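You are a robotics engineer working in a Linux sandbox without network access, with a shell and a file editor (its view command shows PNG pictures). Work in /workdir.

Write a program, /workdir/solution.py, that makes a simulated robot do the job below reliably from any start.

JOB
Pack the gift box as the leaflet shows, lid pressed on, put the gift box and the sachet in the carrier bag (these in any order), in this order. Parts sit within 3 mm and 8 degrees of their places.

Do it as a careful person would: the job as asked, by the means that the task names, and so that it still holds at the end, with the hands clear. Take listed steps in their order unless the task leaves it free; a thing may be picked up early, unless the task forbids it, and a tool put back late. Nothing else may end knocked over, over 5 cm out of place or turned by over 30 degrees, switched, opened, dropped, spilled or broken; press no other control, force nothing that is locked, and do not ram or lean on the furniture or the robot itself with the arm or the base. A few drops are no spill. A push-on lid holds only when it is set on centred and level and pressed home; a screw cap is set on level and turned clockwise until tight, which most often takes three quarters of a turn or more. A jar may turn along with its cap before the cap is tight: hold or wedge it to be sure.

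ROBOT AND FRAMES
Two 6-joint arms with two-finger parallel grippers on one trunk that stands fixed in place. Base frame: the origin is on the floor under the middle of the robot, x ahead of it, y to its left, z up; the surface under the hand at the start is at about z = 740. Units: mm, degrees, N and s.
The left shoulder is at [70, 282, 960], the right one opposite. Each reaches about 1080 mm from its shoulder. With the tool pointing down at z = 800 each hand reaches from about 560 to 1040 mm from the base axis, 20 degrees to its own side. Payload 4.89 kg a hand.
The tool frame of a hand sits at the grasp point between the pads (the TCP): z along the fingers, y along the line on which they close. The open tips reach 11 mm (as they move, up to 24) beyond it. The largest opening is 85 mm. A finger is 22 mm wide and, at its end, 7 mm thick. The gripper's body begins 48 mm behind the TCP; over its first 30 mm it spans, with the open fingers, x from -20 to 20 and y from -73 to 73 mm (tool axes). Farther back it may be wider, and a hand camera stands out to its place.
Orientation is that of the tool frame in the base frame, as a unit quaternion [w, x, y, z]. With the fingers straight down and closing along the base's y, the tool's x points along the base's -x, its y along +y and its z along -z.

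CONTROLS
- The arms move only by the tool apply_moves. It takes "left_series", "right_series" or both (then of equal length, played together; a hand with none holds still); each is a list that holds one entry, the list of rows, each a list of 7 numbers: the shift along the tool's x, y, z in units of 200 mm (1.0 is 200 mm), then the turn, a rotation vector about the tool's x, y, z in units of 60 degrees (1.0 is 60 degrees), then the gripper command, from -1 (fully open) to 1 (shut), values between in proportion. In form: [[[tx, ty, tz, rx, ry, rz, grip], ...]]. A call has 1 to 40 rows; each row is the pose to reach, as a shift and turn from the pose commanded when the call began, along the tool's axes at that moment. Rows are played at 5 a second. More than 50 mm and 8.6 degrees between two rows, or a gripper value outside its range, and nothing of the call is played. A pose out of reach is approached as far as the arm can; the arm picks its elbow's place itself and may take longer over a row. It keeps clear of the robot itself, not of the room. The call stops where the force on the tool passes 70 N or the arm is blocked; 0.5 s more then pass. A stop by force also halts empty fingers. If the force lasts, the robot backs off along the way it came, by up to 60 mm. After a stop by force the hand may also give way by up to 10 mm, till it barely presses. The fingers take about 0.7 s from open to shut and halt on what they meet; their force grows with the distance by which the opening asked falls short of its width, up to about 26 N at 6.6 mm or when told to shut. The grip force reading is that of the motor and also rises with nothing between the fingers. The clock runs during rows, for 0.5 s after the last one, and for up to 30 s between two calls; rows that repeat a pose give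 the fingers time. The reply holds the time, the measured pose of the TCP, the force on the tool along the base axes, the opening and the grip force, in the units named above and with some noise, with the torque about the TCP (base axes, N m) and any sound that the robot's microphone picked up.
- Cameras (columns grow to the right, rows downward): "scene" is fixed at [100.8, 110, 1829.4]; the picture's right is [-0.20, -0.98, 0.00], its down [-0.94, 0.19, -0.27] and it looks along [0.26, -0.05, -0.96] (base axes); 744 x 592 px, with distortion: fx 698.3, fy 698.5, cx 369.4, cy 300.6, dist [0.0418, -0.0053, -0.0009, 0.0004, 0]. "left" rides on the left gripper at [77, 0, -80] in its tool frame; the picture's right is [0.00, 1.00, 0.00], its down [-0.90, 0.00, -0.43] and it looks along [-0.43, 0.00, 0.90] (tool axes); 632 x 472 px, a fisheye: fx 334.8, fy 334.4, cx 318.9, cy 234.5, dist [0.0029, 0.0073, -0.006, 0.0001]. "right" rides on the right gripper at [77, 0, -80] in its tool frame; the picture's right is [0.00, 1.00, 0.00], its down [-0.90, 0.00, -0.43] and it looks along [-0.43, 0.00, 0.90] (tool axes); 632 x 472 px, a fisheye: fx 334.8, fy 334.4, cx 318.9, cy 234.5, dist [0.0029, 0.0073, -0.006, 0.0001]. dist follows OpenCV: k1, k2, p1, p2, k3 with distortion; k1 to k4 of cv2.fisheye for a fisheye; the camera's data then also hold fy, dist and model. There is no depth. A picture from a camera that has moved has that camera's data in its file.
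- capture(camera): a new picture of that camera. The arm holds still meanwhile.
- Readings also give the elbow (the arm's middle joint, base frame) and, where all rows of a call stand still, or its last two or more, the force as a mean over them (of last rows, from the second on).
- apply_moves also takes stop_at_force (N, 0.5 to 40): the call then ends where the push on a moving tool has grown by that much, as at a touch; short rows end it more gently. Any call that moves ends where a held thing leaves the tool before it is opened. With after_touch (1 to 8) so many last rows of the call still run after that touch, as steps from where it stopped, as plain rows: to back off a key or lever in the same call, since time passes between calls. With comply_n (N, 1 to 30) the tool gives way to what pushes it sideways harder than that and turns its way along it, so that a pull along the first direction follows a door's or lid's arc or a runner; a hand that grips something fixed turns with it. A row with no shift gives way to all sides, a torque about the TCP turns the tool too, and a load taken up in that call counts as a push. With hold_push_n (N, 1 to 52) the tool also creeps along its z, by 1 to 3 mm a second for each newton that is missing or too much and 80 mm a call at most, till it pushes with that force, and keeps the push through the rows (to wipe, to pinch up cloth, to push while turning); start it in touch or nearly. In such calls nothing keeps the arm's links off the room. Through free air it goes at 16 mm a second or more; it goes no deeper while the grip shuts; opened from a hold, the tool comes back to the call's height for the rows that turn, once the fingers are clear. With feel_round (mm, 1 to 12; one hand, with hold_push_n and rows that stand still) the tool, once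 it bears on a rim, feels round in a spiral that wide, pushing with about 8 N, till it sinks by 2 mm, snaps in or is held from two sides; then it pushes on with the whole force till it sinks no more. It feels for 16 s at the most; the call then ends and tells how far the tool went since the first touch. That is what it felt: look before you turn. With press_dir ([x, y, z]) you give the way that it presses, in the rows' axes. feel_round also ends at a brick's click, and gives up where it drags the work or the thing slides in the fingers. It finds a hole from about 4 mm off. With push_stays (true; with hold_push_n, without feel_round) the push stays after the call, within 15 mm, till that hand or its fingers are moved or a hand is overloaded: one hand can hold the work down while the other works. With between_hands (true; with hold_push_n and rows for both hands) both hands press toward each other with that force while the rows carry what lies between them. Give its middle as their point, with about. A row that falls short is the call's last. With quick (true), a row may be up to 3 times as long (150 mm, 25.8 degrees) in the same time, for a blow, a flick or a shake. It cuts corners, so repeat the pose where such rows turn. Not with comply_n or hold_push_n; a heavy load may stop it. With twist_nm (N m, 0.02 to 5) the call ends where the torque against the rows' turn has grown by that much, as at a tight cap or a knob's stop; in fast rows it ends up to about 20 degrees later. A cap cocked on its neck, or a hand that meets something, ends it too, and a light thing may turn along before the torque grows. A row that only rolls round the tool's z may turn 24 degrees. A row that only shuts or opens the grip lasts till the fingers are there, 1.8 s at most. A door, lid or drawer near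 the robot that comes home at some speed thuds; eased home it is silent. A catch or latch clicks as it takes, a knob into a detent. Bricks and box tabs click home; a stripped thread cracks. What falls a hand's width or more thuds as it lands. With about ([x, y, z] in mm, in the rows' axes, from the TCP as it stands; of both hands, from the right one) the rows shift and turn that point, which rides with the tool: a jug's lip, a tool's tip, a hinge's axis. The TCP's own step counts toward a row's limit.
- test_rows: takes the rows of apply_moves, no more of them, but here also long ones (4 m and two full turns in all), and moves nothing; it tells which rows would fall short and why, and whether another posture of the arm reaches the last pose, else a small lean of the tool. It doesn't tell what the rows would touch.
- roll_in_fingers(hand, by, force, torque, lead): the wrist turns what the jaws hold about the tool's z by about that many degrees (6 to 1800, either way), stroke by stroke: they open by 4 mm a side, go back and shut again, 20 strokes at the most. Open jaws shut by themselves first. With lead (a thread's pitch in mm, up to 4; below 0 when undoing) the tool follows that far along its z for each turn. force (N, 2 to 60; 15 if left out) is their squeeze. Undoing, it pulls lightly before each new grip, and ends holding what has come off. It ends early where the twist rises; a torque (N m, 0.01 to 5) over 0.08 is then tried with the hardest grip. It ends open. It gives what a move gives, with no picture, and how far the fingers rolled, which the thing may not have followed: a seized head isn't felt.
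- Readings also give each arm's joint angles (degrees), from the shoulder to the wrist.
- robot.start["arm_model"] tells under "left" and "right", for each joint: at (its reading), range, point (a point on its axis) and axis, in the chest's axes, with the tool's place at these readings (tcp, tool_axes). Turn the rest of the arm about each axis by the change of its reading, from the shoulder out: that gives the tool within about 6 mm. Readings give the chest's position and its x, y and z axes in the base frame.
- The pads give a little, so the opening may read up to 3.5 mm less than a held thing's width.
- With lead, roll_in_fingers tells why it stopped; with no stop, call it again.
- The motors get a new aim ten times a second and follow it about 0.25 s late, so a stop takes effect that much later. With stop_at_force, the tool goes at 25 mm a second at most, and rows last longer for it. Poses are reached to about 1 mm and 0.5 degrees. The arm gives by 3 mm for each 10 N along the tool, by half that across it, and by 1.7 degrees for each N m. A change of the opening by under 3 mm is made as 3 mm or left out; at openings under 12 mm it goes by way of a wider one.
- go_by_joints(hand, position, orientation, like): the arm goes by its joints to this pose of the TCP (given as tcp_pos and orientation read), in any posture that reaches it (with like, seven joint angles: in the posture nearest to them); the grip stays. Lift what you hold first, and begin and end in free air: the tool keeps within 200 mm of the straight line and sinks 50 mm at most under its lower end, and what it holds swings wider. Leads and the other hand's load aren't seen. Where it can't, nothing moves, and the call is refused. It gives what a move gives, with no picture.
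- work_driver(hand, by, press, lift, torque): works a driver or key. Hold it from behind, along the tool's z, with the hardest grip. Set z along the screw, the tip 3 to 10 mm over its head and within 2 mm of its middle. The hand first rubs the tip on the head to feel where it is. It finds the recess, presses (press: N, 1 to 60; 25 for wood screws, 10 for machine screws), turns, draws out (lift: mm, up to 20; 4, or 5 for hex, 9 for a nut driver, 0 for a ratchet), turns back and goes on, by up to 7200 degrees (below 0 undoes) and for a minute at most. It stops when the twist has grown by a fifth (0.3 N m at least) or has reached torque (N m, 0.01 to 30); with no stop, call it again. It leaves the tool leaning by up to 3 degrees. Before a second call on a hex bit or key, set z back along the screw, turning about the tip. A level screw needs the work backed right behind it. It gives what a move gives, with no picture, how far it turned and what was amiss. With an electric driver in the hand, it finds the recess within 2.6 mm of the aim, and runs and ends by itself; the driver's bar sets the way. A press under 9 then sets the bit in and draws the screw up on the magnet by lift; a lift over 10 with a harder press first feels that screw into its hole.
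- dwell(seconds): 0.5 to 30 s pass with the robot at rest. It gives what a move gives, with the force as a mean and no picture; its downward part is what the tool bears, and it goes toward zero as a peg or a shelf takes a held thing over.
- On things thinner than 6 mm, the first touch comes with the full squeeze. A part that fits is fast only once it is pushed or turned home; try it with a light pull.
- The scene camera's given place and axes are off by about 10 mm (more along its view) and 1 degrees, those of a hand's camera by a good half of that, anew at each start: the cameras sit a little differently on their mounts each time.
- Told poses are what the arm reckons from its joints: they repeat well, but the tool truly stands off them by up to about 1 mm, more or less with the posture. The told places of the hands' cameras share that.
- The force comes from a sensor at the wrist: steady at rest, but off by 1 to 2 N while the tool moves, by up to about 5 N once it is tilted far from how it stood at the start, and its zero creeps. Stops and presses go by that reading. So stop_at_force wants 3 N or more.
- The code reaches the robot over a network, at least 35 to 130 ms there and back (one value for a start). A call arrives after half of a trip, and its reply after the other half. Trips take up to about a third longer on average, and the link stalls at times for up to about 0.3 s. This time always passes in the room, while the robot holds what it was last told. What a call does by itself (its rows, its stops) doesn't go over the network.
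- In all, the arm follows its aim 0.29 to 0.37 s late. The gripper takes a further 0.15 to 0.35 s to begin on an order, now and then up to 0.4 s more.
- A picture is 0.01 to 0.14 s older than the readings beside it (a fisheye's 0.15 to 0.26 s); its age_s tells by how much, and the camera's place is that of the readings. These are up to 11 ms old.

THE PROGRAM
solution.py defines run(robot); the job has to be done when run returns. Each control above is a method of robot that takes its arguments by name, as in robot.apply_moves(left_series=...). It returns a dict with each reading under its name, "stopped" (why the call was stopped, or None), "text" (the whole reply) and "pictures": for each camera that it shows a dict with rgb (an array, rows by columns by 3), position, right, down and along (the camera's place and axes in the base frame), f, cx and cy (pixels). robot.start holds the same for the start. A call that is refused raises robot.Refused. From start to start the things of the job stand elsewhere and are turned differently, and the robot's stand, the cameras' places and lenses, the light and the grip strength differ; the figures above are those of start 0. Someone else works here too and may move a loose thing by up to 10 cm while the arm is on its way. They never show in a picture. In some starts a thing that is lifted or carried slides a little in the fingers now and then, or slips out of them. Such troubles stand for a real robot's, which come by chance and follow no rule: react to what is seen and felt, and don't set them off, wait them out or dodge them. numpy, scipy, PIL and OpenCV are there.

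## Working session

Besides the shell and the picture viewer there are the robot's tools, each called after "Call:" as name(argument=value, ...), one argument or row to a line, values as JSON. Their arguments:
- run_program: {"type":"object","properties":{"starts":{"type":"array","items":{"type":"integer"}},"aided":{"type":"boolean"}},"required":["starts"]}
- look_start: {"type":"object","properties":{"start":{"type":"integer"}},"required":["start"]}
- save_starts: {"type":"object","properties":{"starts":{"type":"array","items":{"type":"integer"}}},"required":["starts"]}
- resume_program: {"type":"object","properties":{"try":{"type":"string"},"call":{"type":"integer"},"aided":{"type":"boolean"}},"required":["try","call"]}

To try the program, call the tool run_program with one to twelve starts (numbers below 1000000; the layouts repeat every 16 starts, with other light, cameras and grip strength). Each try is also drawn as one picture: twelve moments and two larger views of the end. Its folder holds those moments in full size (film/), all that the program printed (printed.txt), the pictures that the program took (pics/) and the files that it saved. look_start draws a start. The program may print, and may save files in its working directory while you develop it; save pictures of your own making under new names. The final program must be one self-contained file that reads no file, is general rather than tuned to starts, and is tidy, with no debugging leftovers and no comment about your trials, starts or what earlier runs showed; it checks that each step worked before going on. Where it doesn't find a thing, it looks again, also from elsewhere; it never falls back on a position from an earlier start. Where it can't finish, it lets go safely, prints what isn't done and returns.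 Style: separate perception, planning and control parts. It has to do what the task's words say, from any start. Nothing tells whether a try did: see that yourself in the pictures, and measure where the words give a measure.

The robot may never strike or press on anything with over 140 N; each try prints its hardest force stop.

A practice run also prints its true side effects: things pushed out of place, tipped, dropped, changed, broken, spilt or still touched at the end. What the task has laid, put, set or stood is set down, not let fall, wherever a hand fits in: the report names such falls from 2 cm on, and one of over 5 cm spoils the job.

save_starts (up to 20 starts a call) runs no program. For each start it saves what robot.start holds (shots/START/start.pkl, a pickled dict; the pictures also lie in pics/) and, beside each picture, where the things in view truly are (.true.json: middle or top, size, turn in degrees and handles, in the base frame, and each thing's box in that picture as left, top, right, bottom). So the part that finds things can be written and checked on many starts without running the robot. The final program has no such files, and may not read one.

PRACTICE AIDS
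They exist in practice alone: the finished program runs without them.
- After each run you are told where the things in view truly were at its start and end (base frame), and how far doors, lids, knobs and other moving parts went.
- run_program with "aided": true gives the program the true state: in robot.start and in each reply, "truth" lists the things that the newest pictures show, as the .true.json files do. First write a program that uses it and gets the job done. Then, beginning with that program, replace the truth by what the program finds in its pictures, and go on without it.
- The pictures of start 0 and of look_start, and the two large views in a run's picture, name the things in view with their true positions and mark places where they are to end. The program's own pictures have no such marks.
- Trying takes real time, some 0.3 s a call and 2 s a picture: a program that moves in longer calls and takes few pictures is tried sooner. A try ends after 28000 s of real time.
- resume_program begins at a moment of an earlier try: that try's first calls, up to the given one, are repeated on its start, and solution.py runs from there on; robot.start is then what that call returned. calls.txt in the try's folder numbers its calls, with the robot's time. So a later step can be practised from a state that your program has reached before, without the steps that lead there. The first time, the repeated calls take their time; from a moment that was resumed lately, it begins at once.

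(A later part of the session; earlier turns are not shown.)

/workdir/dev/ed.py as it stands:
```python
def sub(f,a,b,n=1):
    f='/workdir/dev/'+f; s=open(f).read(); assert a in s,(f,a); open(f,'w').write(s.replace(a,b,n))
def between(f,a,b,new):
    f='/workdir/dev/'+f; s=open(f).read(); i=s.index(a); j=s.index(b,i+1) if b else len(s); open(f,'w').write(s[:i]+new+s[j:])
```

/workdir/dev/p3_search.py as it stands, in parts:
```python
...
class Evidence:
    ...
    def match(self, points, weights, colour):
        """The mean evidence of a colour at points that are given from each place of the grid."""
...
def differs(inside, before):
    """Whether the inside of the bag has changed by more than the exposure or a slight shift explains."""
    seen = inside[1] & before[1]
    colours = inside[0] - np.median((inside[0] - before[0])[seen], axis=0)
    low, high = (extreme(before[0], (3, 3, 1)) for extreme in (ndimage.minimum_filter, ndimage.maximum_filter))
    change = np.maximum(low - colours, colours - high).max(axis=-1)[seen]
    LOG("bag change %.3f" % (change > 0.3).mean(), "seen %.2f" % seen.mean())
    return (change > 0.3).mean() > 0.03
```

View /tmp/a.png

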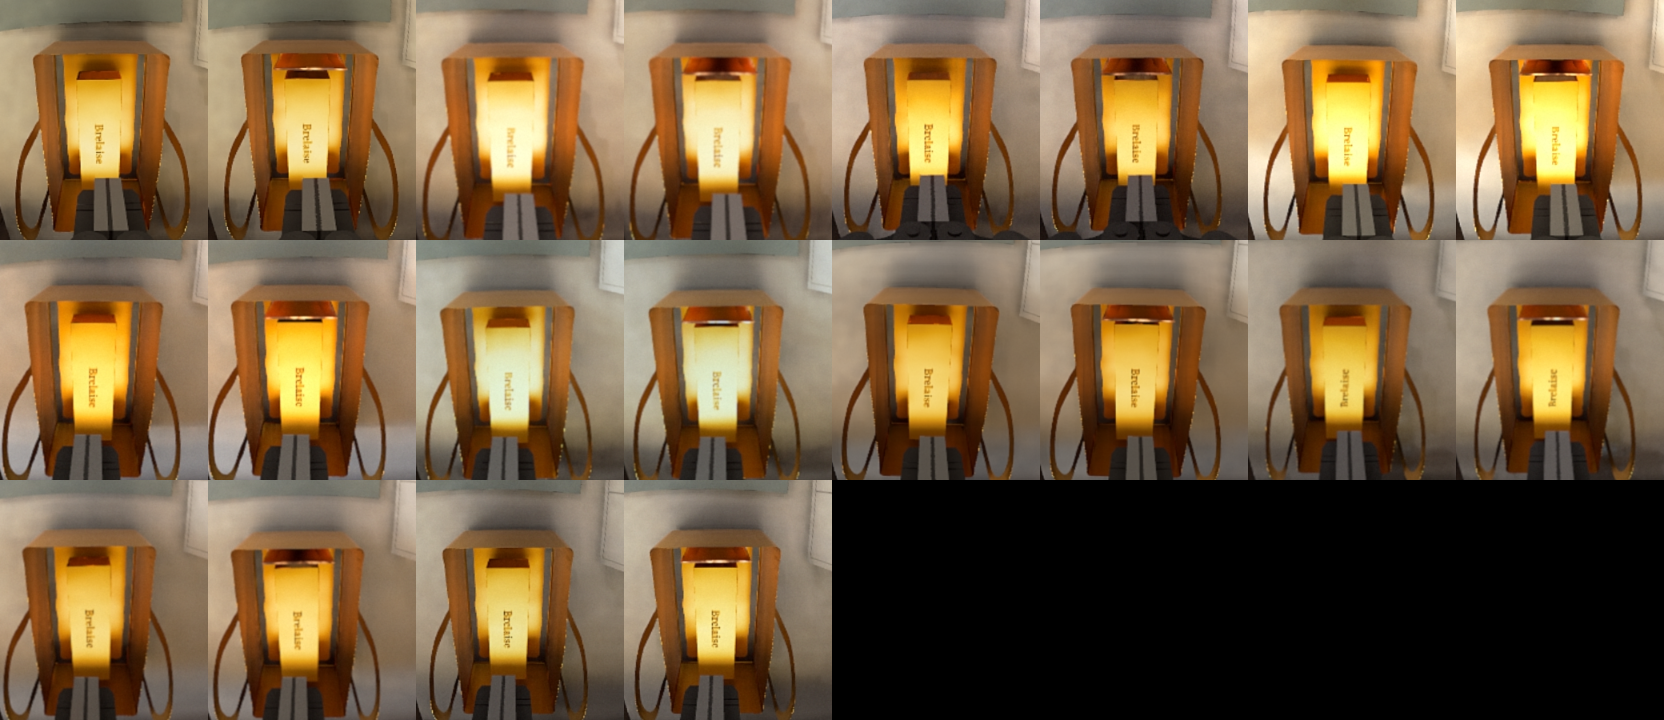

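```bash
cd /workdir; python3 - <<'EOF'
exec(open('/workdir/dev/ed.py').read())
sub('p3_search.py','(change > 0.3).mean(), "seen','(change > 0.45).mean(), "seen')
sub('p3_search.py','return (change > 0.3).mean() > 0.03','return (change > 0.45).mean() > 0.01')
EOF
cat > dev/t_outl.py <<'EOF'
import glob,re,sys,numpy as np,collections
for d in sorted(sum((glob.glob('/workdir/runs/'+p+'_*') for p in sys.argv[1:]),[])):
    try: L=open(d+'/log.txt').read().split('\n')
    except: continue
    if d.endswith(('037_start315','037_start317')): continue
    cal=False; step=''; out=[]
    for i,l in enumerate(L):
        if l.startswith('calibrated'): cal=True
        if l.startswith('====='): step=l[6:]
        m=re.match(r'(.*) refit (\d+) \[(.*)\] (\d+) col (\S+) moved \[(.*)\] err \[(.*)\] tilt (\S+)',l)
        if m and cal:
            n=m.group(1); e=np.array(m.group(7).split(),float); S=[float(x) for x in re.findall(r'\d\.\d+',m.group(3))]
            if n=='box' and e[2]>12: e[2]-=16.5
            if np.abs(e).max()>3.2 and max(S)>0.4 and np.abs(e).max()<300: out.append(f'{i} [{step}] {n} x{m.group(2)} {S} n{m.group(4)} c{m.group(5)} e{e.round(0)}')
        if 'PECK' in l and ('felt' in l or ' 0 0 ' not in l): out.append(f'{i} {l}')
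        if 'leaflet fixture' in l:
            e=np.array(l.split('[')[-1].strip('] ').split(),float)
            if abs(e[0]+22)>8 or abs(e[1])>8 or float(l.split()[2])<0.5: out.append(l)
    for o in out[:7]: print(d[-12:],o[:170])
EOF
python3 dev/t_outl.py 033 034 036 037
```

```text
033_start170 148 [pack the face cream 0 ] face cream x3 [0.53, 0.51] n419 c0.63 e[-18. -60.  -0.]
033_start171 262 [pack the night cream 0 ] night cream x3 [0.49, 0.48] n322 c0.48 e[-99.   8.   0.]
034_start176 147 [pack the face cream 0 ] face cream x3 [0.53, 0.52] n418 c0.77 e[ 46. -31.  -0.]
034_start178 259 [pack the soap 0 ] soap x1 [0.83, 0.8, 0.81] n122 c1.01 e[-1.  3. -6.]
034_start178 369 lid PECK felt round [ 0.46 -0.76 -0.78]
034_start179 393 lid PECK felt round [ 0.78  0.03 -0.34]
034_start181 396 lid PECK felt round [-0.64  1.72 -0.29]
036_start306 336 tag PECK -1.1 0 short 0.0
036_start308 262 [pack the night cream 0 ] night cream x3 [0.55, 0.54] n420 c0.58 e[-66.  34.   0.]
036_start311 148 [pack the face cream 0 ] face cream x3 [0.53, 0.51] n420 c0.71 e[72. 14. -0.]
037_start314 296 [pack the night cream 0 ] night cream x3 [0.51, 0.22] n414 c0.61 e[-61. -20.   3.]
037_start319 61 [find the things 0 ] night cream x6 [0.6] n89 c0.94 e[  67. -161.  -10.]
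037_start320 106 [pack the insert 0 ] insert x3 [0.65, 0.64] n1129 c0.76 e[-10.  80.  -0.]
037_start320 181 insert PECK felt round [-2.49  2.54 -0.19]
037_start322 312 [pack the soap 1 ] soap x1 [0.83, 0.77, 0.81] n122 c0.98 e[ 2. -2. -6.]
037_start322 360 [pack the soap 2 ] soap x1 [0.79, 0.77, 0.82] n122 c0.98 e[-1.  3. -6.]
037_start322 364 [pack the soap 2 ] soap x2 [0.45, 0.35, 0.42] n254 c0.44 e[-1.  3. -6.]
```

```bash
cd /workdir && sh dev/build.sh && wc -l solution.py && python3 -c "import ast;ast.parse(open('solution.py').read())" && ls runs | tail -5 && cat dev/build.sh dev/final.sh
```

```text
2503 solution.py
2503 solution.py
037_start321
037_start322
037_start323
038_start317
039_start317
#!/bin/sh
cd /workdir && cat dev/p[0-7]_*.py dev/dbg.py > solution.py && python -c "import ast;ast.parse(open('solution.py').read())" && wc -l solution.py
#!/bin/sh
# builds the stripped program into $1
cd /workdir && cat dev/p[0-7]_*.py | grep -v '^ *LOG(' > $1 && python3 -c "import ast,sys;ast.parse(open('$1').read())" && wc -l $1 && ! grep -n 'LOG\|ERR(\|DUMP' $1
```

```bash
cd /workdir && wc -l dev/p*.py && cat dev/p7_*.py
```

```text
   170 dev/p0_head.py
   315 dev/p1_models.py
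   266 dev/p2_view.py
   225 dev/p3_search.py
   217 dev/p4_world.py
   446 dev/p5_plan.py
   390 dev/p6_control.py
   428 dev/p7_job.py
  2457 total


# ======================================================================================
# The job
# ======================================================================================

LOOSE_THINGS = ["box", "insert", "lid", "sachet", "clay mask", "night cream", "soap", "face cream", "tag"]
# How far a part sinks from the first rim that it could meet, and how far short of its place it may be felt to stop.
SINKING = collections.defaultdict(lambda: (24.0, 8.0), insert=(14.0, 2.5), lid=(34.0, 4.5))
# Where a part is aimed at, try after try, along and across the box.
AIMS = collections.defaultdict(
    lambda: [(0, 0), (0, 0), (-1.1, 0), (1.1, 0)],
    tag=[(0, 0), (-1.1, 0), (1.1, 0), (0, 0), (0, 1.6), (0, -1.6), (0, 3.2), (0, -3.2), (2.4, 0), (-2.4, 0),
         (0, 4.8), (0, -4.8)])
BAG_FLOOR, BAG_END, ABOVE_BAG = -62.0, 116.5, 190.0
IN_BAG = {"box": shift(-19, 0, BAG_FLOOR + 25.5), "sachet": shift(96, 0, BAG_FLOOR + 47.5) @ turn(Z, 90)}
# Views of the whole table: the spot looked at, from the mat's middle, and the hand's yaw and pitch.
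TABLE_SIGHTS = [(0, -130, -90, 15), (0, 40, -90, 10), (20, 230, -90, 10), (40, 220, 0, -5), (0, -60, 0, 0),
                (40, 150, 80, 5)]
# Views of the bag: how far to its left the hand looks, its yaw and pitch, and the distance. The last one looks into it.
BAG_SIGHTS = [(0, 90, 25, 330), (60, 90, 30, 300), (40, -90, -5, 330)]
# Each new look for something comes from another side, by so many degrees.
SWINGS = (0, 25, -50, 0, -25, 50)
# A fit or a plan that has nothing to go on ends in one of the latter two.
SETBACKS = (Trouble, ValueError, LookupError)
MOST_TROUBLES = 12


class Job:
    """The steps of the job in their order; each is checked, and tried again after trouble."""

    def __init__(self, robot):
        self.world = World()
        self.skills = Skills(robot, self.world)
        self.planner = self.skills.planner
        self.calibrated, self.doubted, self.bagged = set(), set(), {}
        self.surveyed = self.pressed = False
        self.bag_inside = None
        self.failures = collections.Counter()
        self.first_swings = itertools.cycle(SWINGS)

    def steps_left(self):
        steps = {} if self.surveyed else {"find the things": self.survey}
        steps |= {f"pack the {name}": functools.partial(self.pack, name)
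                  for name in PLACES if name not in self.world.packed}
        steps |= {} if self.pressed else {"press the lid on": self.press_lid}
        return steps | {f"put the {name} into the bag": functools.partial(self.bag, name)
                        for name in IN_BAG if name not in self.bagged}

    def run(self):
        troubles, unsure = collections.Counter(), False
        while self.steps_left():
            title, step = next(iter(self.steps_left().items()))
            if troubles[title] >= MOST_TROUBLES:
                break
            try:
                LOG("=====", title, troubles[title], "recover" * unsure)
                if unsure:
                    self.recover(troubles[title])
                else:
                    step()
                unsure = False
            except SETBACKS as trouble:
                print(f"Trying to {title}: {trouble}.")
                LOG("TROUBLE", trouble, DUMP(self), "" if isinstance(trouble, Trouble) else "CRASH " + __import__("traceback").format_exc())
                troubles[title] += 1
                unsure = True
        self.withdraw()
        print("Not done: " + ", ".join(self.steps_left()) if self.steps_left() else "The job is done.")

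    def withdraw(self):
        """Puts down what is still held and takes the hands clear."""
        skills = self.skills
        with contextlib.suppress(*SETBACKS):
            skills.back_off()
            if skills.load:
                self.put_aside()
        with contextlib.suppress(*SETBACKS):
            if skills.load:
                skills.hand.feel(at_height(skills.hand.T, TABLE_TOP), 3.5, 5)
                skills.let_go()
        with contextlib.suppress(*SETBACKS):
            skills.park()

    # ---- Finding the things

    def survey(self):
        world, skills = self.world, self.skills
        if "left" not in self.calibrated:
            skills.leave_start()
            views, swing = [], next(self.first_swings)
            for y in (330, 190, 50, -90):
                skills.travel(tool_down((360, y, 1000 + abs(swing)), -90 + swing / 2, 15))
                views.append(skills.look())
            balance_colours(skills.hand.camera, views, [(250, 600), (-100, 350)])
            world.find_mat(views)
            views += skills.look_from([(world.beside_mat(30, -110, MAT_TOP), -90 + swing / 2, 15, 330)])
            for name in ("box", "insert"):
                if not world.find(name, views, world.areas()):
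                    raise Trouble(f"the {name} is not in view")
            self.calibrate("left", views)
            world.refit_mat(views)
            self.find_leaflet()
            self.look_over_table(0)
        self.calibrate("right")
        self.find_bag()
        self.surveyed = True
        if self.missing():
            self.look_over_table(25)

    def calibrate(self, side, views=()):
        """Learns where a hand's camera truly sits, from five sides of the box and the insert."""
        world, skills, sign = self.world, self.skills, SIDES[side]
        if side in self.calibrated:
            return
        skills.use(side)
        names = ["insert", "box"]
        middle = np.mean([world.where(name)[:3, 3] for name in names], axis=0)
        sights = [(-50, 0, 80, 10, 240), (0, 60, 0, 15, 210), (0, -60, 0, -20, 260), (30, 0, -85, -10, 190),
                  (-70, 0, -85, 15, 290)]
        around = skills.look_from([(middle + (x, y, 0), yaw * sign, pitch, far) for x, y, yaw, pitch, far in sights])
        camera = skills.hand.camera
        if len(around) < 4:
            raise Trouble("there is no room to look at the box from all sides")
        balance_colours(camera, around, [(c - 150, c + 150) for c in world.beside_mat(0, 0)[:2]])
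        level = [SHAPES[name].resting(Z, heading(world.poses[name][:3, 0]), (*world.poses[name][:2, 3], MAT_TOP))
                 for name in names]
        poses = calibrate(camera, around, [(SHAPES[name], T) for name, T in zip(names, level)], views)
        LOG("calibrated", side, pose_error(camera.correction, np.eye(4)), np.zeros(1), camera.gain, poses and [ERR(n, T) for n, T in zip(names, poses)])
        if not poses:
            raise Trouble("the pictures of the box and the insert do not agree")
        world.poses.update(zip(names, poses))
        camera.margin = 2.0
        self.calibrated.add(side)

    def find_leaflet(self):
        """The leaflet is in the hands' way and tells where the wall is; unseen, it is taken to be near."""
        world, skills = self.world, self.skills
        views = []
        for y in (-100, 60):
            with contextlib.suppress(NoWay):
                skills.travel(pose(world.beside_mat(30, y, 1000)) @ turn(Y, -35) @ tool_down((0, 0, 0), -90, 10))
                views.append(skills.look())
        if views:
            starts = [world.leaflet_at(x, y) for x in range(190, 320, 40) for y in range(-320, 90, 40)]
            world.fit_fixture("leaflet", views, starts)

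    def find_bag(self):
        """Measures the bag; returns how it looks inside."""
        world, skills = self.world, self.skills
        skills.use("right")
        guess = world.poses.get("bag", world.last_seen.get("bag", pose(world.beside_mat(15, -430))))
        target = np.array([*guess[:2, 3], TABLE_TOP + 80])
        views = skills.look_from([(target + (0, aside, 0), *sight) for aside, *sight in BAG_SIGHTS])
        if not views:
            raise Trouble("there is no room to look at the bag")
        stayed = "bag" in world.poses and world.refit("bag", views)
        if not (stayed or world.find("bag", views, world.areas(target)[1:2])):
            self.seek_bag(views)
        if world.poses["bag"][1, 0] < 0:
            world.poses["bag"] = world.poses["bag"] @ turn(Z, 180)
        if world.side_wall is None:
            world.side_wall = world.poses["bag"][1, 3] - 262
        return inside_of_bag(views[-1], world.poses["bag"])

    def seek_bag(self, views):
        """Looks along all of the table for the bag."""
        world = self.world
        sights = [(world.beside_mat(0, y, TABLE_TOP + 80), yaw, 15, 380) for y in (-520, -340, -100) for yaw in (45, 0)]
        if not world.find("bag", views + self.skills.look_from(sights), world.areas()[-1:]):
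            raise Trouble("the bag is not in view")

    def missing(self):
        held = [self.skills.load.name] if self.skills.load else []
        known = (*self.world.poses, *self.world.packed, *self.bagged, *held)
        return [name for name in LOOSE_THINGS if name not in known]

    def look_close(self, swing):
        """Views from three sides of the places where missing things were last."""
        places = [self.world.likely_place(name) for name in self.missing()]
        sights = [(np.array([*place[:2], MAT_TOP]), yaw + swing, pitch, 230) for place in places if place is not None
                  for yaw, pitch in ((-80, 10), (0, -10), (80, 10))]
        return self.skills.look_from(sights[:6])

    def look_over_table(self, swing):
        """Checks each thing's place and searches for those that are gone, with both hands if need be."""
        world, skills = self.world, self.skills
        sights = [(world.beside_mat(x, y, MAT_TOP), yaw + swing, pitch, 310) for x, y, yaw, pitch in TABLE_SIGHTS]
        views = []
        for side in sorted(self.calibrated, key=lambda side: side != skills.hand.side):
            skills.use(side)
            views += skills.look_from(sights)
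            if self.surveyed:
                views += self.look_close(swing)
            self.review(views)
            if not self.missing():
                break

    def review(self, views):
        """Brings what is known into line with new views."""
        world = self.world
        part = next((name for name in PLACES if name not in world.packed), None)
        if part in self.missing() and "box" in world.poses and world.seated(part, views):
            return
        for name in LOOSE_THINGS:
            if name in world.poses and world.in_view(name, views) and not world.refit(name, views):
                world.forget(name)
            world.tell_way_up(name, views)
        for name in self.missing():
            world.find(name, views, world.areas(world.likely_place(name)))
        for name in self.missing():
            world.find_again(name, views)

    def recover(self, count):
        """After trouble: frees the hand and finds out anew where things are."""
        world, skills = self.world, self.skills
        skills.back_off()
        swing = SWINGS[(count - 1) % len(SWINGS)]
        if skills.load and self.missing():
            views = self.look_close(swing)
            if all([world.find(name, views, world.areas(world.likely_place(name))[:2]) for name in self.missing()]):
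                return
        if skills.load:
            self.put_aside()
        if self.pressed:
            self.look_into_bag()
        if "left" in self.calibrated and self.steps_left():
            self.look_over_table(swing)

    # ---- Carrying

    def held(self):
        skills = self.skills
        return {(skills.hand.side, skills.load.grasp): Hold(skills.hand.T @ skills.load.T, 0.0)}

    def bring(self, name, goal):
        """Takes a thing and, if need be, sets it down on the way; returns the carry that ends at the goal."""
        world, skills = self.world, self.skills
        for _ in range(6):
            ends = goal()
            start = self.held() if skills.load else self.planner.resting_holds(name, world.where(name), toward=ends)
            transfer = self.choose(name, start, ends)
            if not transfer:
                self.make_room(name, goal)
                continue
            self.take(name, transfer)
            if transfer.final:
                return transfer
            skills.set_down(transfer.end)
        raise Trouble(f"there is no way to bring the {name} to its place")

    def take(self, name, transfer):
        if not self.skills.load:
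            self.failures[name, transfer.side, transfer.grasp] += 1
            self.skills.pick(name, transfer)
            self.failures[name, transfer.side, transfer.grasp] -= 1

    def choose(self, name, start, goal):
        """The best first carry from some holds to others, straight there if it can be."""
        return (self.in_reach(name, links(start, goal, final=True))
                or self.in_reach(name, self.planner.relays(name, start, goal)))

    def in_reach(self, name, transfers):
        """The best of some carries that the robot itself finds in reach, or None."""
        skills = self.skills

        def dislike(transfer):
            return (transfer.cost + 0.3 * (transfer.side != skills.hand.side)
                    + 1.2 * self.failures[name, transfer.side, transfer.grasp])

        LOG(name, "transfers", len(transfers), [(t.side, round(float(t.cost), 1), t.final) for t in sorted(transfers, key=dislike)[:4]])
        for transfer in sorted(transfers, key=dislike)[:40]:
            for hold in transfer.holds[bool(skills.load):]:
                if not any(hold.out_of_reach for hold in transfer.holds):
                    skills.use(transfer.side)
                    hold.out_of_reach = not skills.reaches(hold.T @ transfer.grasp.T)
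            if not any(hold.out_of_reach for hold in transfer.holds):
                return transfer
        return None

    def make_room(self, name, goal):
        """Moves what crowds the named thing most, or the box, to a free place; failing that, uses rougher means."""
        world, planner, skills = self.world, self.planner, self.skills
        if skills.load:
            return self.put_aside()
        perched = world.shapes[name].lowest(world.poses[name]) > MAT_TOP + 15
        stuck = perched or not planner.resting_holds(name, world.poses[name])
        rough = stuck and name in (*POTS, "soap") and self.in_reach(name, planner.rough_transfers(name))
        clearings = {} if rough or perched else planner.clearings(name, goal)
        for other in sorted(clearings, key=lambda other: cheapest(clearings[other])):
            transfer = self.in_reach(other, clearings[other])
            if transfer:
                self.take(other, transfer)
                return skills.set_down(transfer.end)
        if rough:
            self.take(name, rough)
            skills.set_down(rough.end)
            world.forget(name)
        elif stuck or name in PLACES:
            skills.drag(name if stuck else "box")
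        raise Trouble(f"there was no room to take the {name}")

    def put_aside(self):
        name, start = self.skills.load.name, self.held()
        stages = self.planner.stages(name, start)
        transfer = self.in_reach(name, [transfer for stage in stages for transfer in links(start, stage)])
        if not transfer:
            raise Trouble(f"there is no free place for the {name}")
        self.skills.set_down(transfer.end)

    # ---- Packing

    def pack(self, name):
        world, skills = self.world, self.skills
        transfer = self.bring(name, lambda: self.planner.seat_holds(name))
        skills.readings["snapped"] = False
        self.lower_into_box(name, inverse(world.poses["box"]) @ transfer.end)
        skills.let_go(30 if name == "lid" else 55)
        skills.hand.fingers(70)
        if not world.seated(name, [skills.look()], felt=True):
            raise Trouble(f"the {name} is not seen in its place")

    def lower_into_box(self, name, place):
        """Aims the load by sight and lowers it by feel; where it meets a rim, feels for the way in."""
        world, skills, hand = self.world, self.skills, self.skills.hand
        sinking, tolerance = SINKING[name]

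        def aim(x, y, z):
            return world.poses["box"] @ shift(x, y, z) @ place @ inverse(skills.load.T)

        def off_place():
            return (hand.T @ skills.load.T - world.poses["box"] @ place)[:3, 3]

        toward_robot = -np.sign(world.poses["box"][0, 1])
        looks = [(75 * toward_robot, 36), (40 * toward_robot, 14)] if name == "lid" else [(0, 55), (0, 6)]
        for x, y in AIMS[name]:
            views = []
            for aside, above in [] if name == "tag" and (x or y) else looks:
                (hand.glide if views else skills.travel)(aim(0, aside, sinking + above))
                views.append(skills.look())
                if not (skills.measure_load(views[-1]) or skills.load.grasp.blind or name in self.doubted):
                    self.doubted.add(name)
                    raise Trouble(f"the {name} is not made out in the hand")
                skills.measure("box", views)
            for _ in range(2):
                hand.glide(aim(x, y, sinking + (8 if name == "lid" else 3)), 15)
            hand.feel(aim(x, y, -4), 4.5)
            LOG(name, "PECK", x, y, "short %.1f" % off_place()[2])
            if off_place()[2] > tolerance and name != "tag":
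                hand.feel_round()
                LOG(name, "PECK felt round", off_place())
            skills.check_load()
            if off_place()[2] < tolerance:
                world.poses["box"] = shift(*off_place()[:2] * (name != "tag")) @ world.poses["box"]
                return
            hand.glide(shift(z=sinking + 6 - off_place()[2]) @ hand.T, 10)
        raise Trouble(f"the {name} does not go into its place")

    def press_lid(self):
        world, skills = self.world, self.skills
        box = world.where("box")
        if apart(skills.hand.T, box)[0] > 150:
            skills.use("left" if box[1, 3] > 0 else "right")
            skills.measure("box", skills.look_from([(box[:3, 3], yaw, 10, 220) for yaw in (-60, 30)]) + [skills.look()])
        height = skills.press_down(carry(world.poses["box"], 25.5 * Z), (8, 12, 17, 23))
        LOG("snapped", skills.readings["snapped"], "height %.1f" % height)
        if height > 3 or not skills.readings["snapped"] and height > 1:
            world.unpack_lid(height)
            raise Trouble("the lid does not go home")
        self.pressed = True

    # ---- Bagging

    def bag(self, name):
        world, skills = self.world, self.skills
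        if not skills.load:
            self.bag_inside = self.find_bag()
        transfer = self.bring(name, lambda: self.planner.bag_holds(name, IN_BAG[name], ABOVE_BAG))
        self.lower_into_bag(name, inverse(world.poses["bag"]) @ transfer.end)
        skills.let_go(32)
        skills.leave_bag()
        self.look_into_bag()
        if name not in self.bagged:
            raise Trouble(f"the {name} is not seen in the bag")

    def look_into_bag(self):
        """A thing that left the hand over the bag is in it if the bag now looks different inside."""
        world = self.world
        for name in self.missing():
            if name in world.last_seen and world.over_bag(world.last_seen[name][:3, 3]):
                place = inverse(world.poses["bag"]) @ world.last_seen[name]
                if differs(self.find_bag(), self.bag_inside):
                    self.bagged[name] = place

    def lower_into_bag(self, name, place):
        """Checks that the bag is still there and lowers the load by feel; the sachet goes where the box leaves room.

        The soft rim would fold in unfelt, so the load enters far from the bag's end and nears it only inside.
        """
        world, skills, hand = self.world, self.skills, self.skills.hand

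        def aim(x, z):
            return shift(z=z) @ world.poses["bag"] @ shift(x - place[0, 3]) @ place @ inverse(skills.load.T)

        lookouts = [shift(-90, 240 - 20 * k) @ aim(0, 110 + 30 * k) for k in range(5)] + [shift(-110) @ aim(0, 265)]
        skills.travel_to_any(lookouts, 12)
        view = skills.look()
        skills.measure_load(view)
        if world.gone("bag", view):
            skills.lose("bag")
        entry, inside, spots = 0.0, SLIDE + 5, [(place[0, 3], SLIDE)]
        if name == "sachet":
            box, box_height = float(np.clip(self.bagged["box"][0, 3], -21, 21)), SHAPES["shut box"].size[2]
            gap = float(np.clip((box - np.copysign(95 + BAG_END, box)) / 2, -97, 97))
            entry, inside, spots = 0.8 * gap, inside + box_height, [(gap, SLIDE + 8), (0.8 * gap, SLIDE + box_height)]
        skills.travel(aim(entry, ABOVE_BAG))
        for x, tolerance in spots:
            short = hand.feel(aim(x, -6), 3.5, 4, via=[aim(entry, inside), aim(x, inside)]) - 6
            LOG(name, "BAG short %.1f" % short)
            skills.check_load()
            if short < tolerance:
                return
            hand.glide(at_height(hand.T, aim(x, ABOVE_BAG)[2, 3]), 10)
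        raise Trouble(f"the {name} met something on its way into the bag")


def run(robot):
    Job(robot).run()
```

Call:
run_program(
  starts=[315,317,324,325,326,327,328,329,330,331,332,333],
  aided=true,
)

```text
start 315: the program crashed; ended at 65 s after 36 calls; force stops 0; side effects: none; picture: runs/040_start315/film.png
truly, at the start (base frame, mm): gift box middle [454.0, -8.0, 755.0], turned -83.0 degrees; black box insert middle [361.0, -32.0, 758.0], turned -90.0 degrees; mini face cream pot middle [345.0, 283.0, 766.0], turned 138.0 degrees; mini clay mask pot middle [235.0, 330.0, 763.0], turned 0.0 degrees; mini night cream pot middle [533.0, 301.0, 757.0], turned -99.0 degrees; pink guest soap middle [218.0, 114.0, 760.0], turned -71.0 degrees; small thank-you tag middle [356.0, 113.0, 766.0], turned -90.0 degrees; gold box lid middle [231.0, -47.0, 766.0], turned 77.0 degrees; carrier bag middle [381.0, -372.0, 802.0]; sachet middle [460.0, 203.0, 794.0], turned 83.0 degrees; gift box leaflet middle [619.0, -104.0, 873.0], turned -90.0 degrees
truly, at the end (base frame, mm): gift box middle [454.0, -8.0, 755.0], turned -83.0 degrees; black box insert middle [361.0, -32.0, 758.0], turned -90.0 degrees; mini face cream pot middle [345.0, 283.0, 766.0], turned 138.0 degrees; mini clay mask pot middle [235.0, 330.0, 763.0], turned 0.0 degrees; mini night cream pot middle [533.0, 301.0, 757.0], turned -99.0 degrees; pink guest soap middle [218.0, 114.0, 760.0], turned -71.0 degrees; small thank-you tag middle [356.0, 113.0, 766.0], turned -90.0 degrees; gold box lid middle [231.0, -47.0, 766.0], turned 77.0 degrees; carrier bag middle [381.0, -372.0, 802.0]; sachet middle [460.0, 203.0, 794.0], turned 83.0 degrees; gift kit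 board middle [366.0, 58.0, 751.0], turned -90.0 degrees; gift box leaflet middle [619.0, -104.0, 873.0], turned -90.0 degrees
truly, parts that move: white carton right bottom flap turns from 90 (shut) to 0 (open) degrees: -0 at the start, -0 to -0 on the way, -0 at the end; white carton right wall turns from 90 (shut) to 0 (open) degrees: 2 at the start, 2 to 2 on the way, 2 at the end; white carton back bottom flap turns from 90 (shut) to 0 (open) degrees: 0 at the start, 0 to 0 on the way, 0 at the end; white carton back wall turns from 90 (shut) to 0 (open) degrees: 178 at the start, 178 to 178 on the way, 178 at the end; white carton right top flap turns from 90 (shut) to 0 (open) degrees: -0 at the start, -0 to -0 on the way, -0 at the end
Traceback (most recent call last):
  File "solution.py", line 2502, in run
    try: _run(_Spy(robot))
         ~~~~^^^^^^^^^^^^^
  File "solution.py", line 2457, in run
    Job(robot).run()
    ~~~~~~~~~~~~~~^^
  File "solution.py", line 2090, in run
    step()
    ~~~~^^
  File "solution.py", line 2132, in survey
    self.find_leaflet()
    ~~~~~~~~~~~~~~~~~^^
  File "solution.py", line 2175, in find_leaflet
    world.fit_fixture("leaflet", views, starts)
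    ~~~~~~~~~~~~~~~~~^^^^^^^^^^^^^^^^^^^^^^^^^^
  File "solution.py", line 1171, in fit_fixture
    fit = max(fits, key=lambda fit: merit(fit, views, shape, blocks))
  File "solution.py", line 1171, in <lambda>
    fit = max(fits, key=lambda fit: merit(fit, views, shape, blocks))
                                    ~~~~~^^^^^^^^^^^^^^^^^^^^^^^^^^^
  File "solution.py", line 891, in merit
    return fit.support * colour_match(views, shape, fit.T, blocks)
                         ~~~~~~~~~~~~^^^^^^^^^^^^^^^^^^^^^^^^^^^^^
  File "solution.py", line 882, in colour_match
    shares = colour_shares(sample(view.raw, view.pixels(points)[None])[0], view.camera.gain)
                           ~~~~~~^^^^^^^^^^^^^^^^^^^^^^^^^^^^^^^^^^^^^
  File "solution.py", line 562, in sample
    return cv2.remap(image, uv[..., 0], uv[..., 1], cv2.INTER_LINEAR, borderMode=cv2.BORDER_REPLICATE)
           ~~~~~~~~~^^^^^^^^^^^^^^^^^^^^^^^^^^^^^^^^^^^^^^^^^^^^^^^^^^^^^^^^^^^^^^^^^^^^^^^^^^^^^^^^^^
cv2.error: OpenCV(4.12.0) /io/opencv/modules/imgproc/src/imgwarp.cpp:1703: error: (-215:Assertion failed) !_map1.empty() in function 'remap'

start 317: the program crashed; ended at 63 s after 36 calls; force stops 0; side effects: none; picture: runs/040_start317/film.png
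truly, at the start (base frame, mm): gift box middle [491.0, -32.0, 755.0], turned -90.0 degrees; black box insert middle [411.0, -32.0, 758.0], turned -90.0 degrees; mini face cream pot middle [270.0, 132.0, 763.0], turned -169.0 degrees; mini clay mask pot middle [417.0, 225.0, 766.0], turned 1.0 degrees; mini night cream pot middle [298.0, 308.0, 766.0], turned -118.0 degrees; pink guest soap middle [458.0, 337.0, 760.0], turned 57.0 degrees; small thank-you tag middle [406.0, 113.0, 766.0], turned -90.0 degrees; gold box lid middle [309.0, -85.0, 767.0], turned -85.0 degrees; carrier bag middle [431.0, -372.0, 802.0]; sachet middle [545.0, 255.0, 794.0], turned -88.0 degrees; lip balm leaflet middle [639.0, 25.0, 1480.0], turned -90.0 degrees
truly, at the end (base frame, mm): gift box middle [491.0, -32.0, 755.0], turned -90.0 degrees; black box insert middle [411.0, -32.0, 758.0], turned -90.0 degrees; mini face cream pot middle [270.0, 132.0, 763.0], turned -169.0 degrees; mini clay mask pot middle [417.0, 225.0, 766.0], turned 1.0 degrees; mini night cream pot middle [298.0, 308.0, 766.0], turned -118.0 degrees; pink guest soap middle [458.0, 337.0, 760.0], turned 57.0 degrees; small thank-you tag middle [406.0, 113.0, 766.0], turned -90.0 degrees; gold box lid middle [309.0, -85.0, 767.0], turned -85.0 degrees; carrier bag middle [431.0, -372.0, 802.0]; sachet middle [545.0, 255.0, 794.0], turned -88.0 degrees; gift kit board middle [416.0, 58.0, 751.0], turned -90.0 degrees; gift box leaflet middle [672.0, -94.0, 873.0], turned -91.0 degrees
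truly, parts that move: white carton right bottom flap turns from 90 (shut) to 0 (open) degrees: -0 at the start, -0 to -0 on the way, -0 at the end; white carton back bottom flap turns from 90 (shut) to 0 (open) degrees: 0 at the start, 0 to 0 on the way, 0 at the end; white carton right wall turns from 90 (shut) to 0 (open) degrees: 2 at the start, 2 to 2 on the way, 2 at the end; white carton back wall turns from 90 (shut) to 0 (open) degrees: 178 at the start, 178 to 178 on the way, 178 at the end
Traceback (most recent call last):
  File "solution.py", line 2502, in run
    try: _run(_Spy(robot))
         ~~~~^^^^^^^^^^^^^
  File "solution.py", line 2457, in run
    Job(robot).run()
    ~~~~~~~~~~~~~~^^
  File "solution.py", line 2090, in run
    step()
    ~~~~^^
  File "solution.py", line 2132, in survey
    self.find_leaflet()
    ~~~~~~~~~~~~~~~~~^^
  File "solution.py", line 2175, in find_leaflet
    world.fit_fixture("leaflet", views, starts)
    ~~~~~~~~~~~~~~~~~^^^^^^^^^^^^^^^^^^^^^^^^^^
  File "solution.py", line 1171, in fit_fixture
    fit = max(fits, key=lambda fit: merit(fit, views, shape, blocks))
  File "solution.py", line 1171, in <lambda>
    fit = max(fits, key=lambda fit: merit(fit, views, shape, blocks))
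                                    ~~~~~^^^^^^^^^^^^^^^^^^^^^^^^^^^
  File "solution.py", line 891, in merit
    return fit.support * colour_match(views, shape, fit.T, blocks)
                         ~~~~~~~~~~~~^^^^^^^^^^^^^^^^^^^^^^^^^^^^^
  File "solution.py", line 882, in colour_match
    shares = colour_shares(sample(view.raw, view.pixels(points)[None])[0], view.camera.gain)
                           ~~~~~~^^^^^^^^^^^^^^^^^^^^^^^^^^^^^^^^^^^^^
  File "solution.py", line 562, in sample
    return cv2.remap(image, uv[..., 0], uv[..., 1], cv2.INTER_LINEAR, borderMode=cv2.BORDER_REPLICATE)
           ~~~~~~~~~^^^^^^^^^^^^^^^^^^^^^^^^^^^^^^^^^^^^^^^^^^^^^^^^^^^^^^^^^^^^^^^^^^^^^^^^^^^^^^^^^^
cv2.error: OpenCV(4.12.0) /io/opencv/modules/imgproc/src/imgwarp.cpp:1703: error: (-215:Assertion failed) !_map1.empty() in function 'remap'

start 324: the program crashed; ended at 70 s after 39 calls; force stops 0; side effects: none; picture: runs/040_start324/film.png
truly, at the start (base frame, mm): gift box middle [542.0, -48.0, 755.0], turned -90.0 degrees; black box insert middle [457.0, -72.0, 758.0], turned 82.0 degrees; mini face cream pot middle [323.0, 246.0, 763.0], turned 156.0 degrees; mini clay mask pot middle [554.0, 89.0, 766.0], turned 160.0 degrees; mini night cream pot middle [484.0, 159.0, 766.0], turned -98.0 degrees; pink guest soap middle [475.0, 44.0, 766.0], turned 117.0 degrees; small thank-you tag middle [457.0, 97.0, 766.0], turned -90.0 degrees; gold box lid middle [336.0, -126.0, 766.0], turned 82.0 degrees; carrier bag middle [481.0, -372.0, 802.0]; sachet middle [512.0, 254.0, 794.0], turned 148.0 degrees
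truly, at the end (base frame, mm): gift box middle [542.0, -48.0, 755.0], turned -90.0 degrees; black box insert middle [457.0, -72.0, 758.0], turned 82.0 degrees; mini face cream pot middle [323.0, 246.0, 763.0], turned 156.0 degrees; mini clay mask pot middle [554.0, 89.0, 766.0], turned 160.0 degrees; mini night cream pot middle [484.0, 159.0, 766.0], turned -98.0 degrees; pink guest soap middle [475.0, 44.0, 766.0], turned 117.0 degrees; small thank-you tag middle [457.0, 97.0, 766.0], turned -90.0 degrees; gold box lid middle [336.0, -126.0, 766.0], turned 82.0 degrees; carrier bag middle [481.0, -372.0, 802.0]; sachet middle [512.0, 254.0, 794.0], turned 148.0 degrees; gift kit board middle [467.0, 42.0, 751.0], turned -90.0 degrees; gift box leaflet middle [717.0, -72.0, 873.0], turned -90.0 degrees
truly, parts that move: white carton right bottom flap turns from 90 (shut) to 0 (open) degrees: -0 at the start, -0 to -0 on the way, -0 at the end; white carton back bottom flap turns from 90 (shut) to 0 (open) degrees: 0 at the start, 0 to 0 on the way, 0 at the end; white carton right wall turns from 90 (shut) to 0 (open) degrees: 2 at the start, 2 to 2 on the way, 2 at the end
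Traceback (most recent call last):
  File "solution.py", line 2502, in run
    try: _run(_Spy(robot))
         ~~~~^^^^^^^^^^^^^
  File "solution.py", line 2457, in run
    Job(robot).run()
    ~~~~~~~~~~~~~~^^
  File "solution.py", line 2090, in run
    step()
    ~~~~^^
  File "solution.py", line 2132, in survey
    self.find_leaflet()
    ~~~~~~~~~~~~~~~~~^^
  File "solution.py", line 2175, in find_leaflet
    world.fit_fixture("leaflet", views, starts)
    ~~~~~~~~~~~~~~~~~^^^^^^^^^^^^^^^^^^^^^^^^^^
  File "solution.py", line 1171, in fit_fixture
    fit = max(fits, key=lambda fit: merit(fit, views, shape, blocks))
  File "solution.py", line 1171, in <lambda>
    fit = max(fits, key=lambda fit: merit(fit, views, shape, blocks))
                                    ~~~~~^^^^^^^^^^^^^^^^^^^^^^^^^^^
  File "solution.py", line 891, in merit
    return fit.support * colour_match(views, shape, fit.T, blocks)
                         ~~~~~~~~~~~~^^^^^^^^^^^^^^^^^^^^^^^^^^^^^
  File "solution.py", line 882, in colour_match
    shares = colour_shares(sample(view.raw, view.pixels(points)[None])[0], view.camera.gain)
                           ~~~~~~^^^^^^^^^^^^^^^^^^^^^^^^^^^^^^^^^^^^^
  File "solution.py", line 562, in sample
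    return cv2.remap(image, uv[..., 0], uv[..., 1], cv2.INTER_LINEAR, borderMode=cv2.BORDER_REPLICATE)
           ~~~~~~~~~^^^^^^^^^^^^^^^^^^^^^^^^^^^^^^^^^^^^^^^^^^^^^^^^^^^^^^^^^^^^^^^^^^^^^^^^^^^^^^^^^^
cv2.error: OpenCV(4.12.0) /io/opencv/modules/imgproc/src/imgwarp.cpp:1703: error: (-215:Assertion failed) !_map1.empty() in function 'remap'

start 325: the program crashed; ended at 64 s after 36 calls; force stops 0; side effects: none; picture: runs/040_start325/film.png
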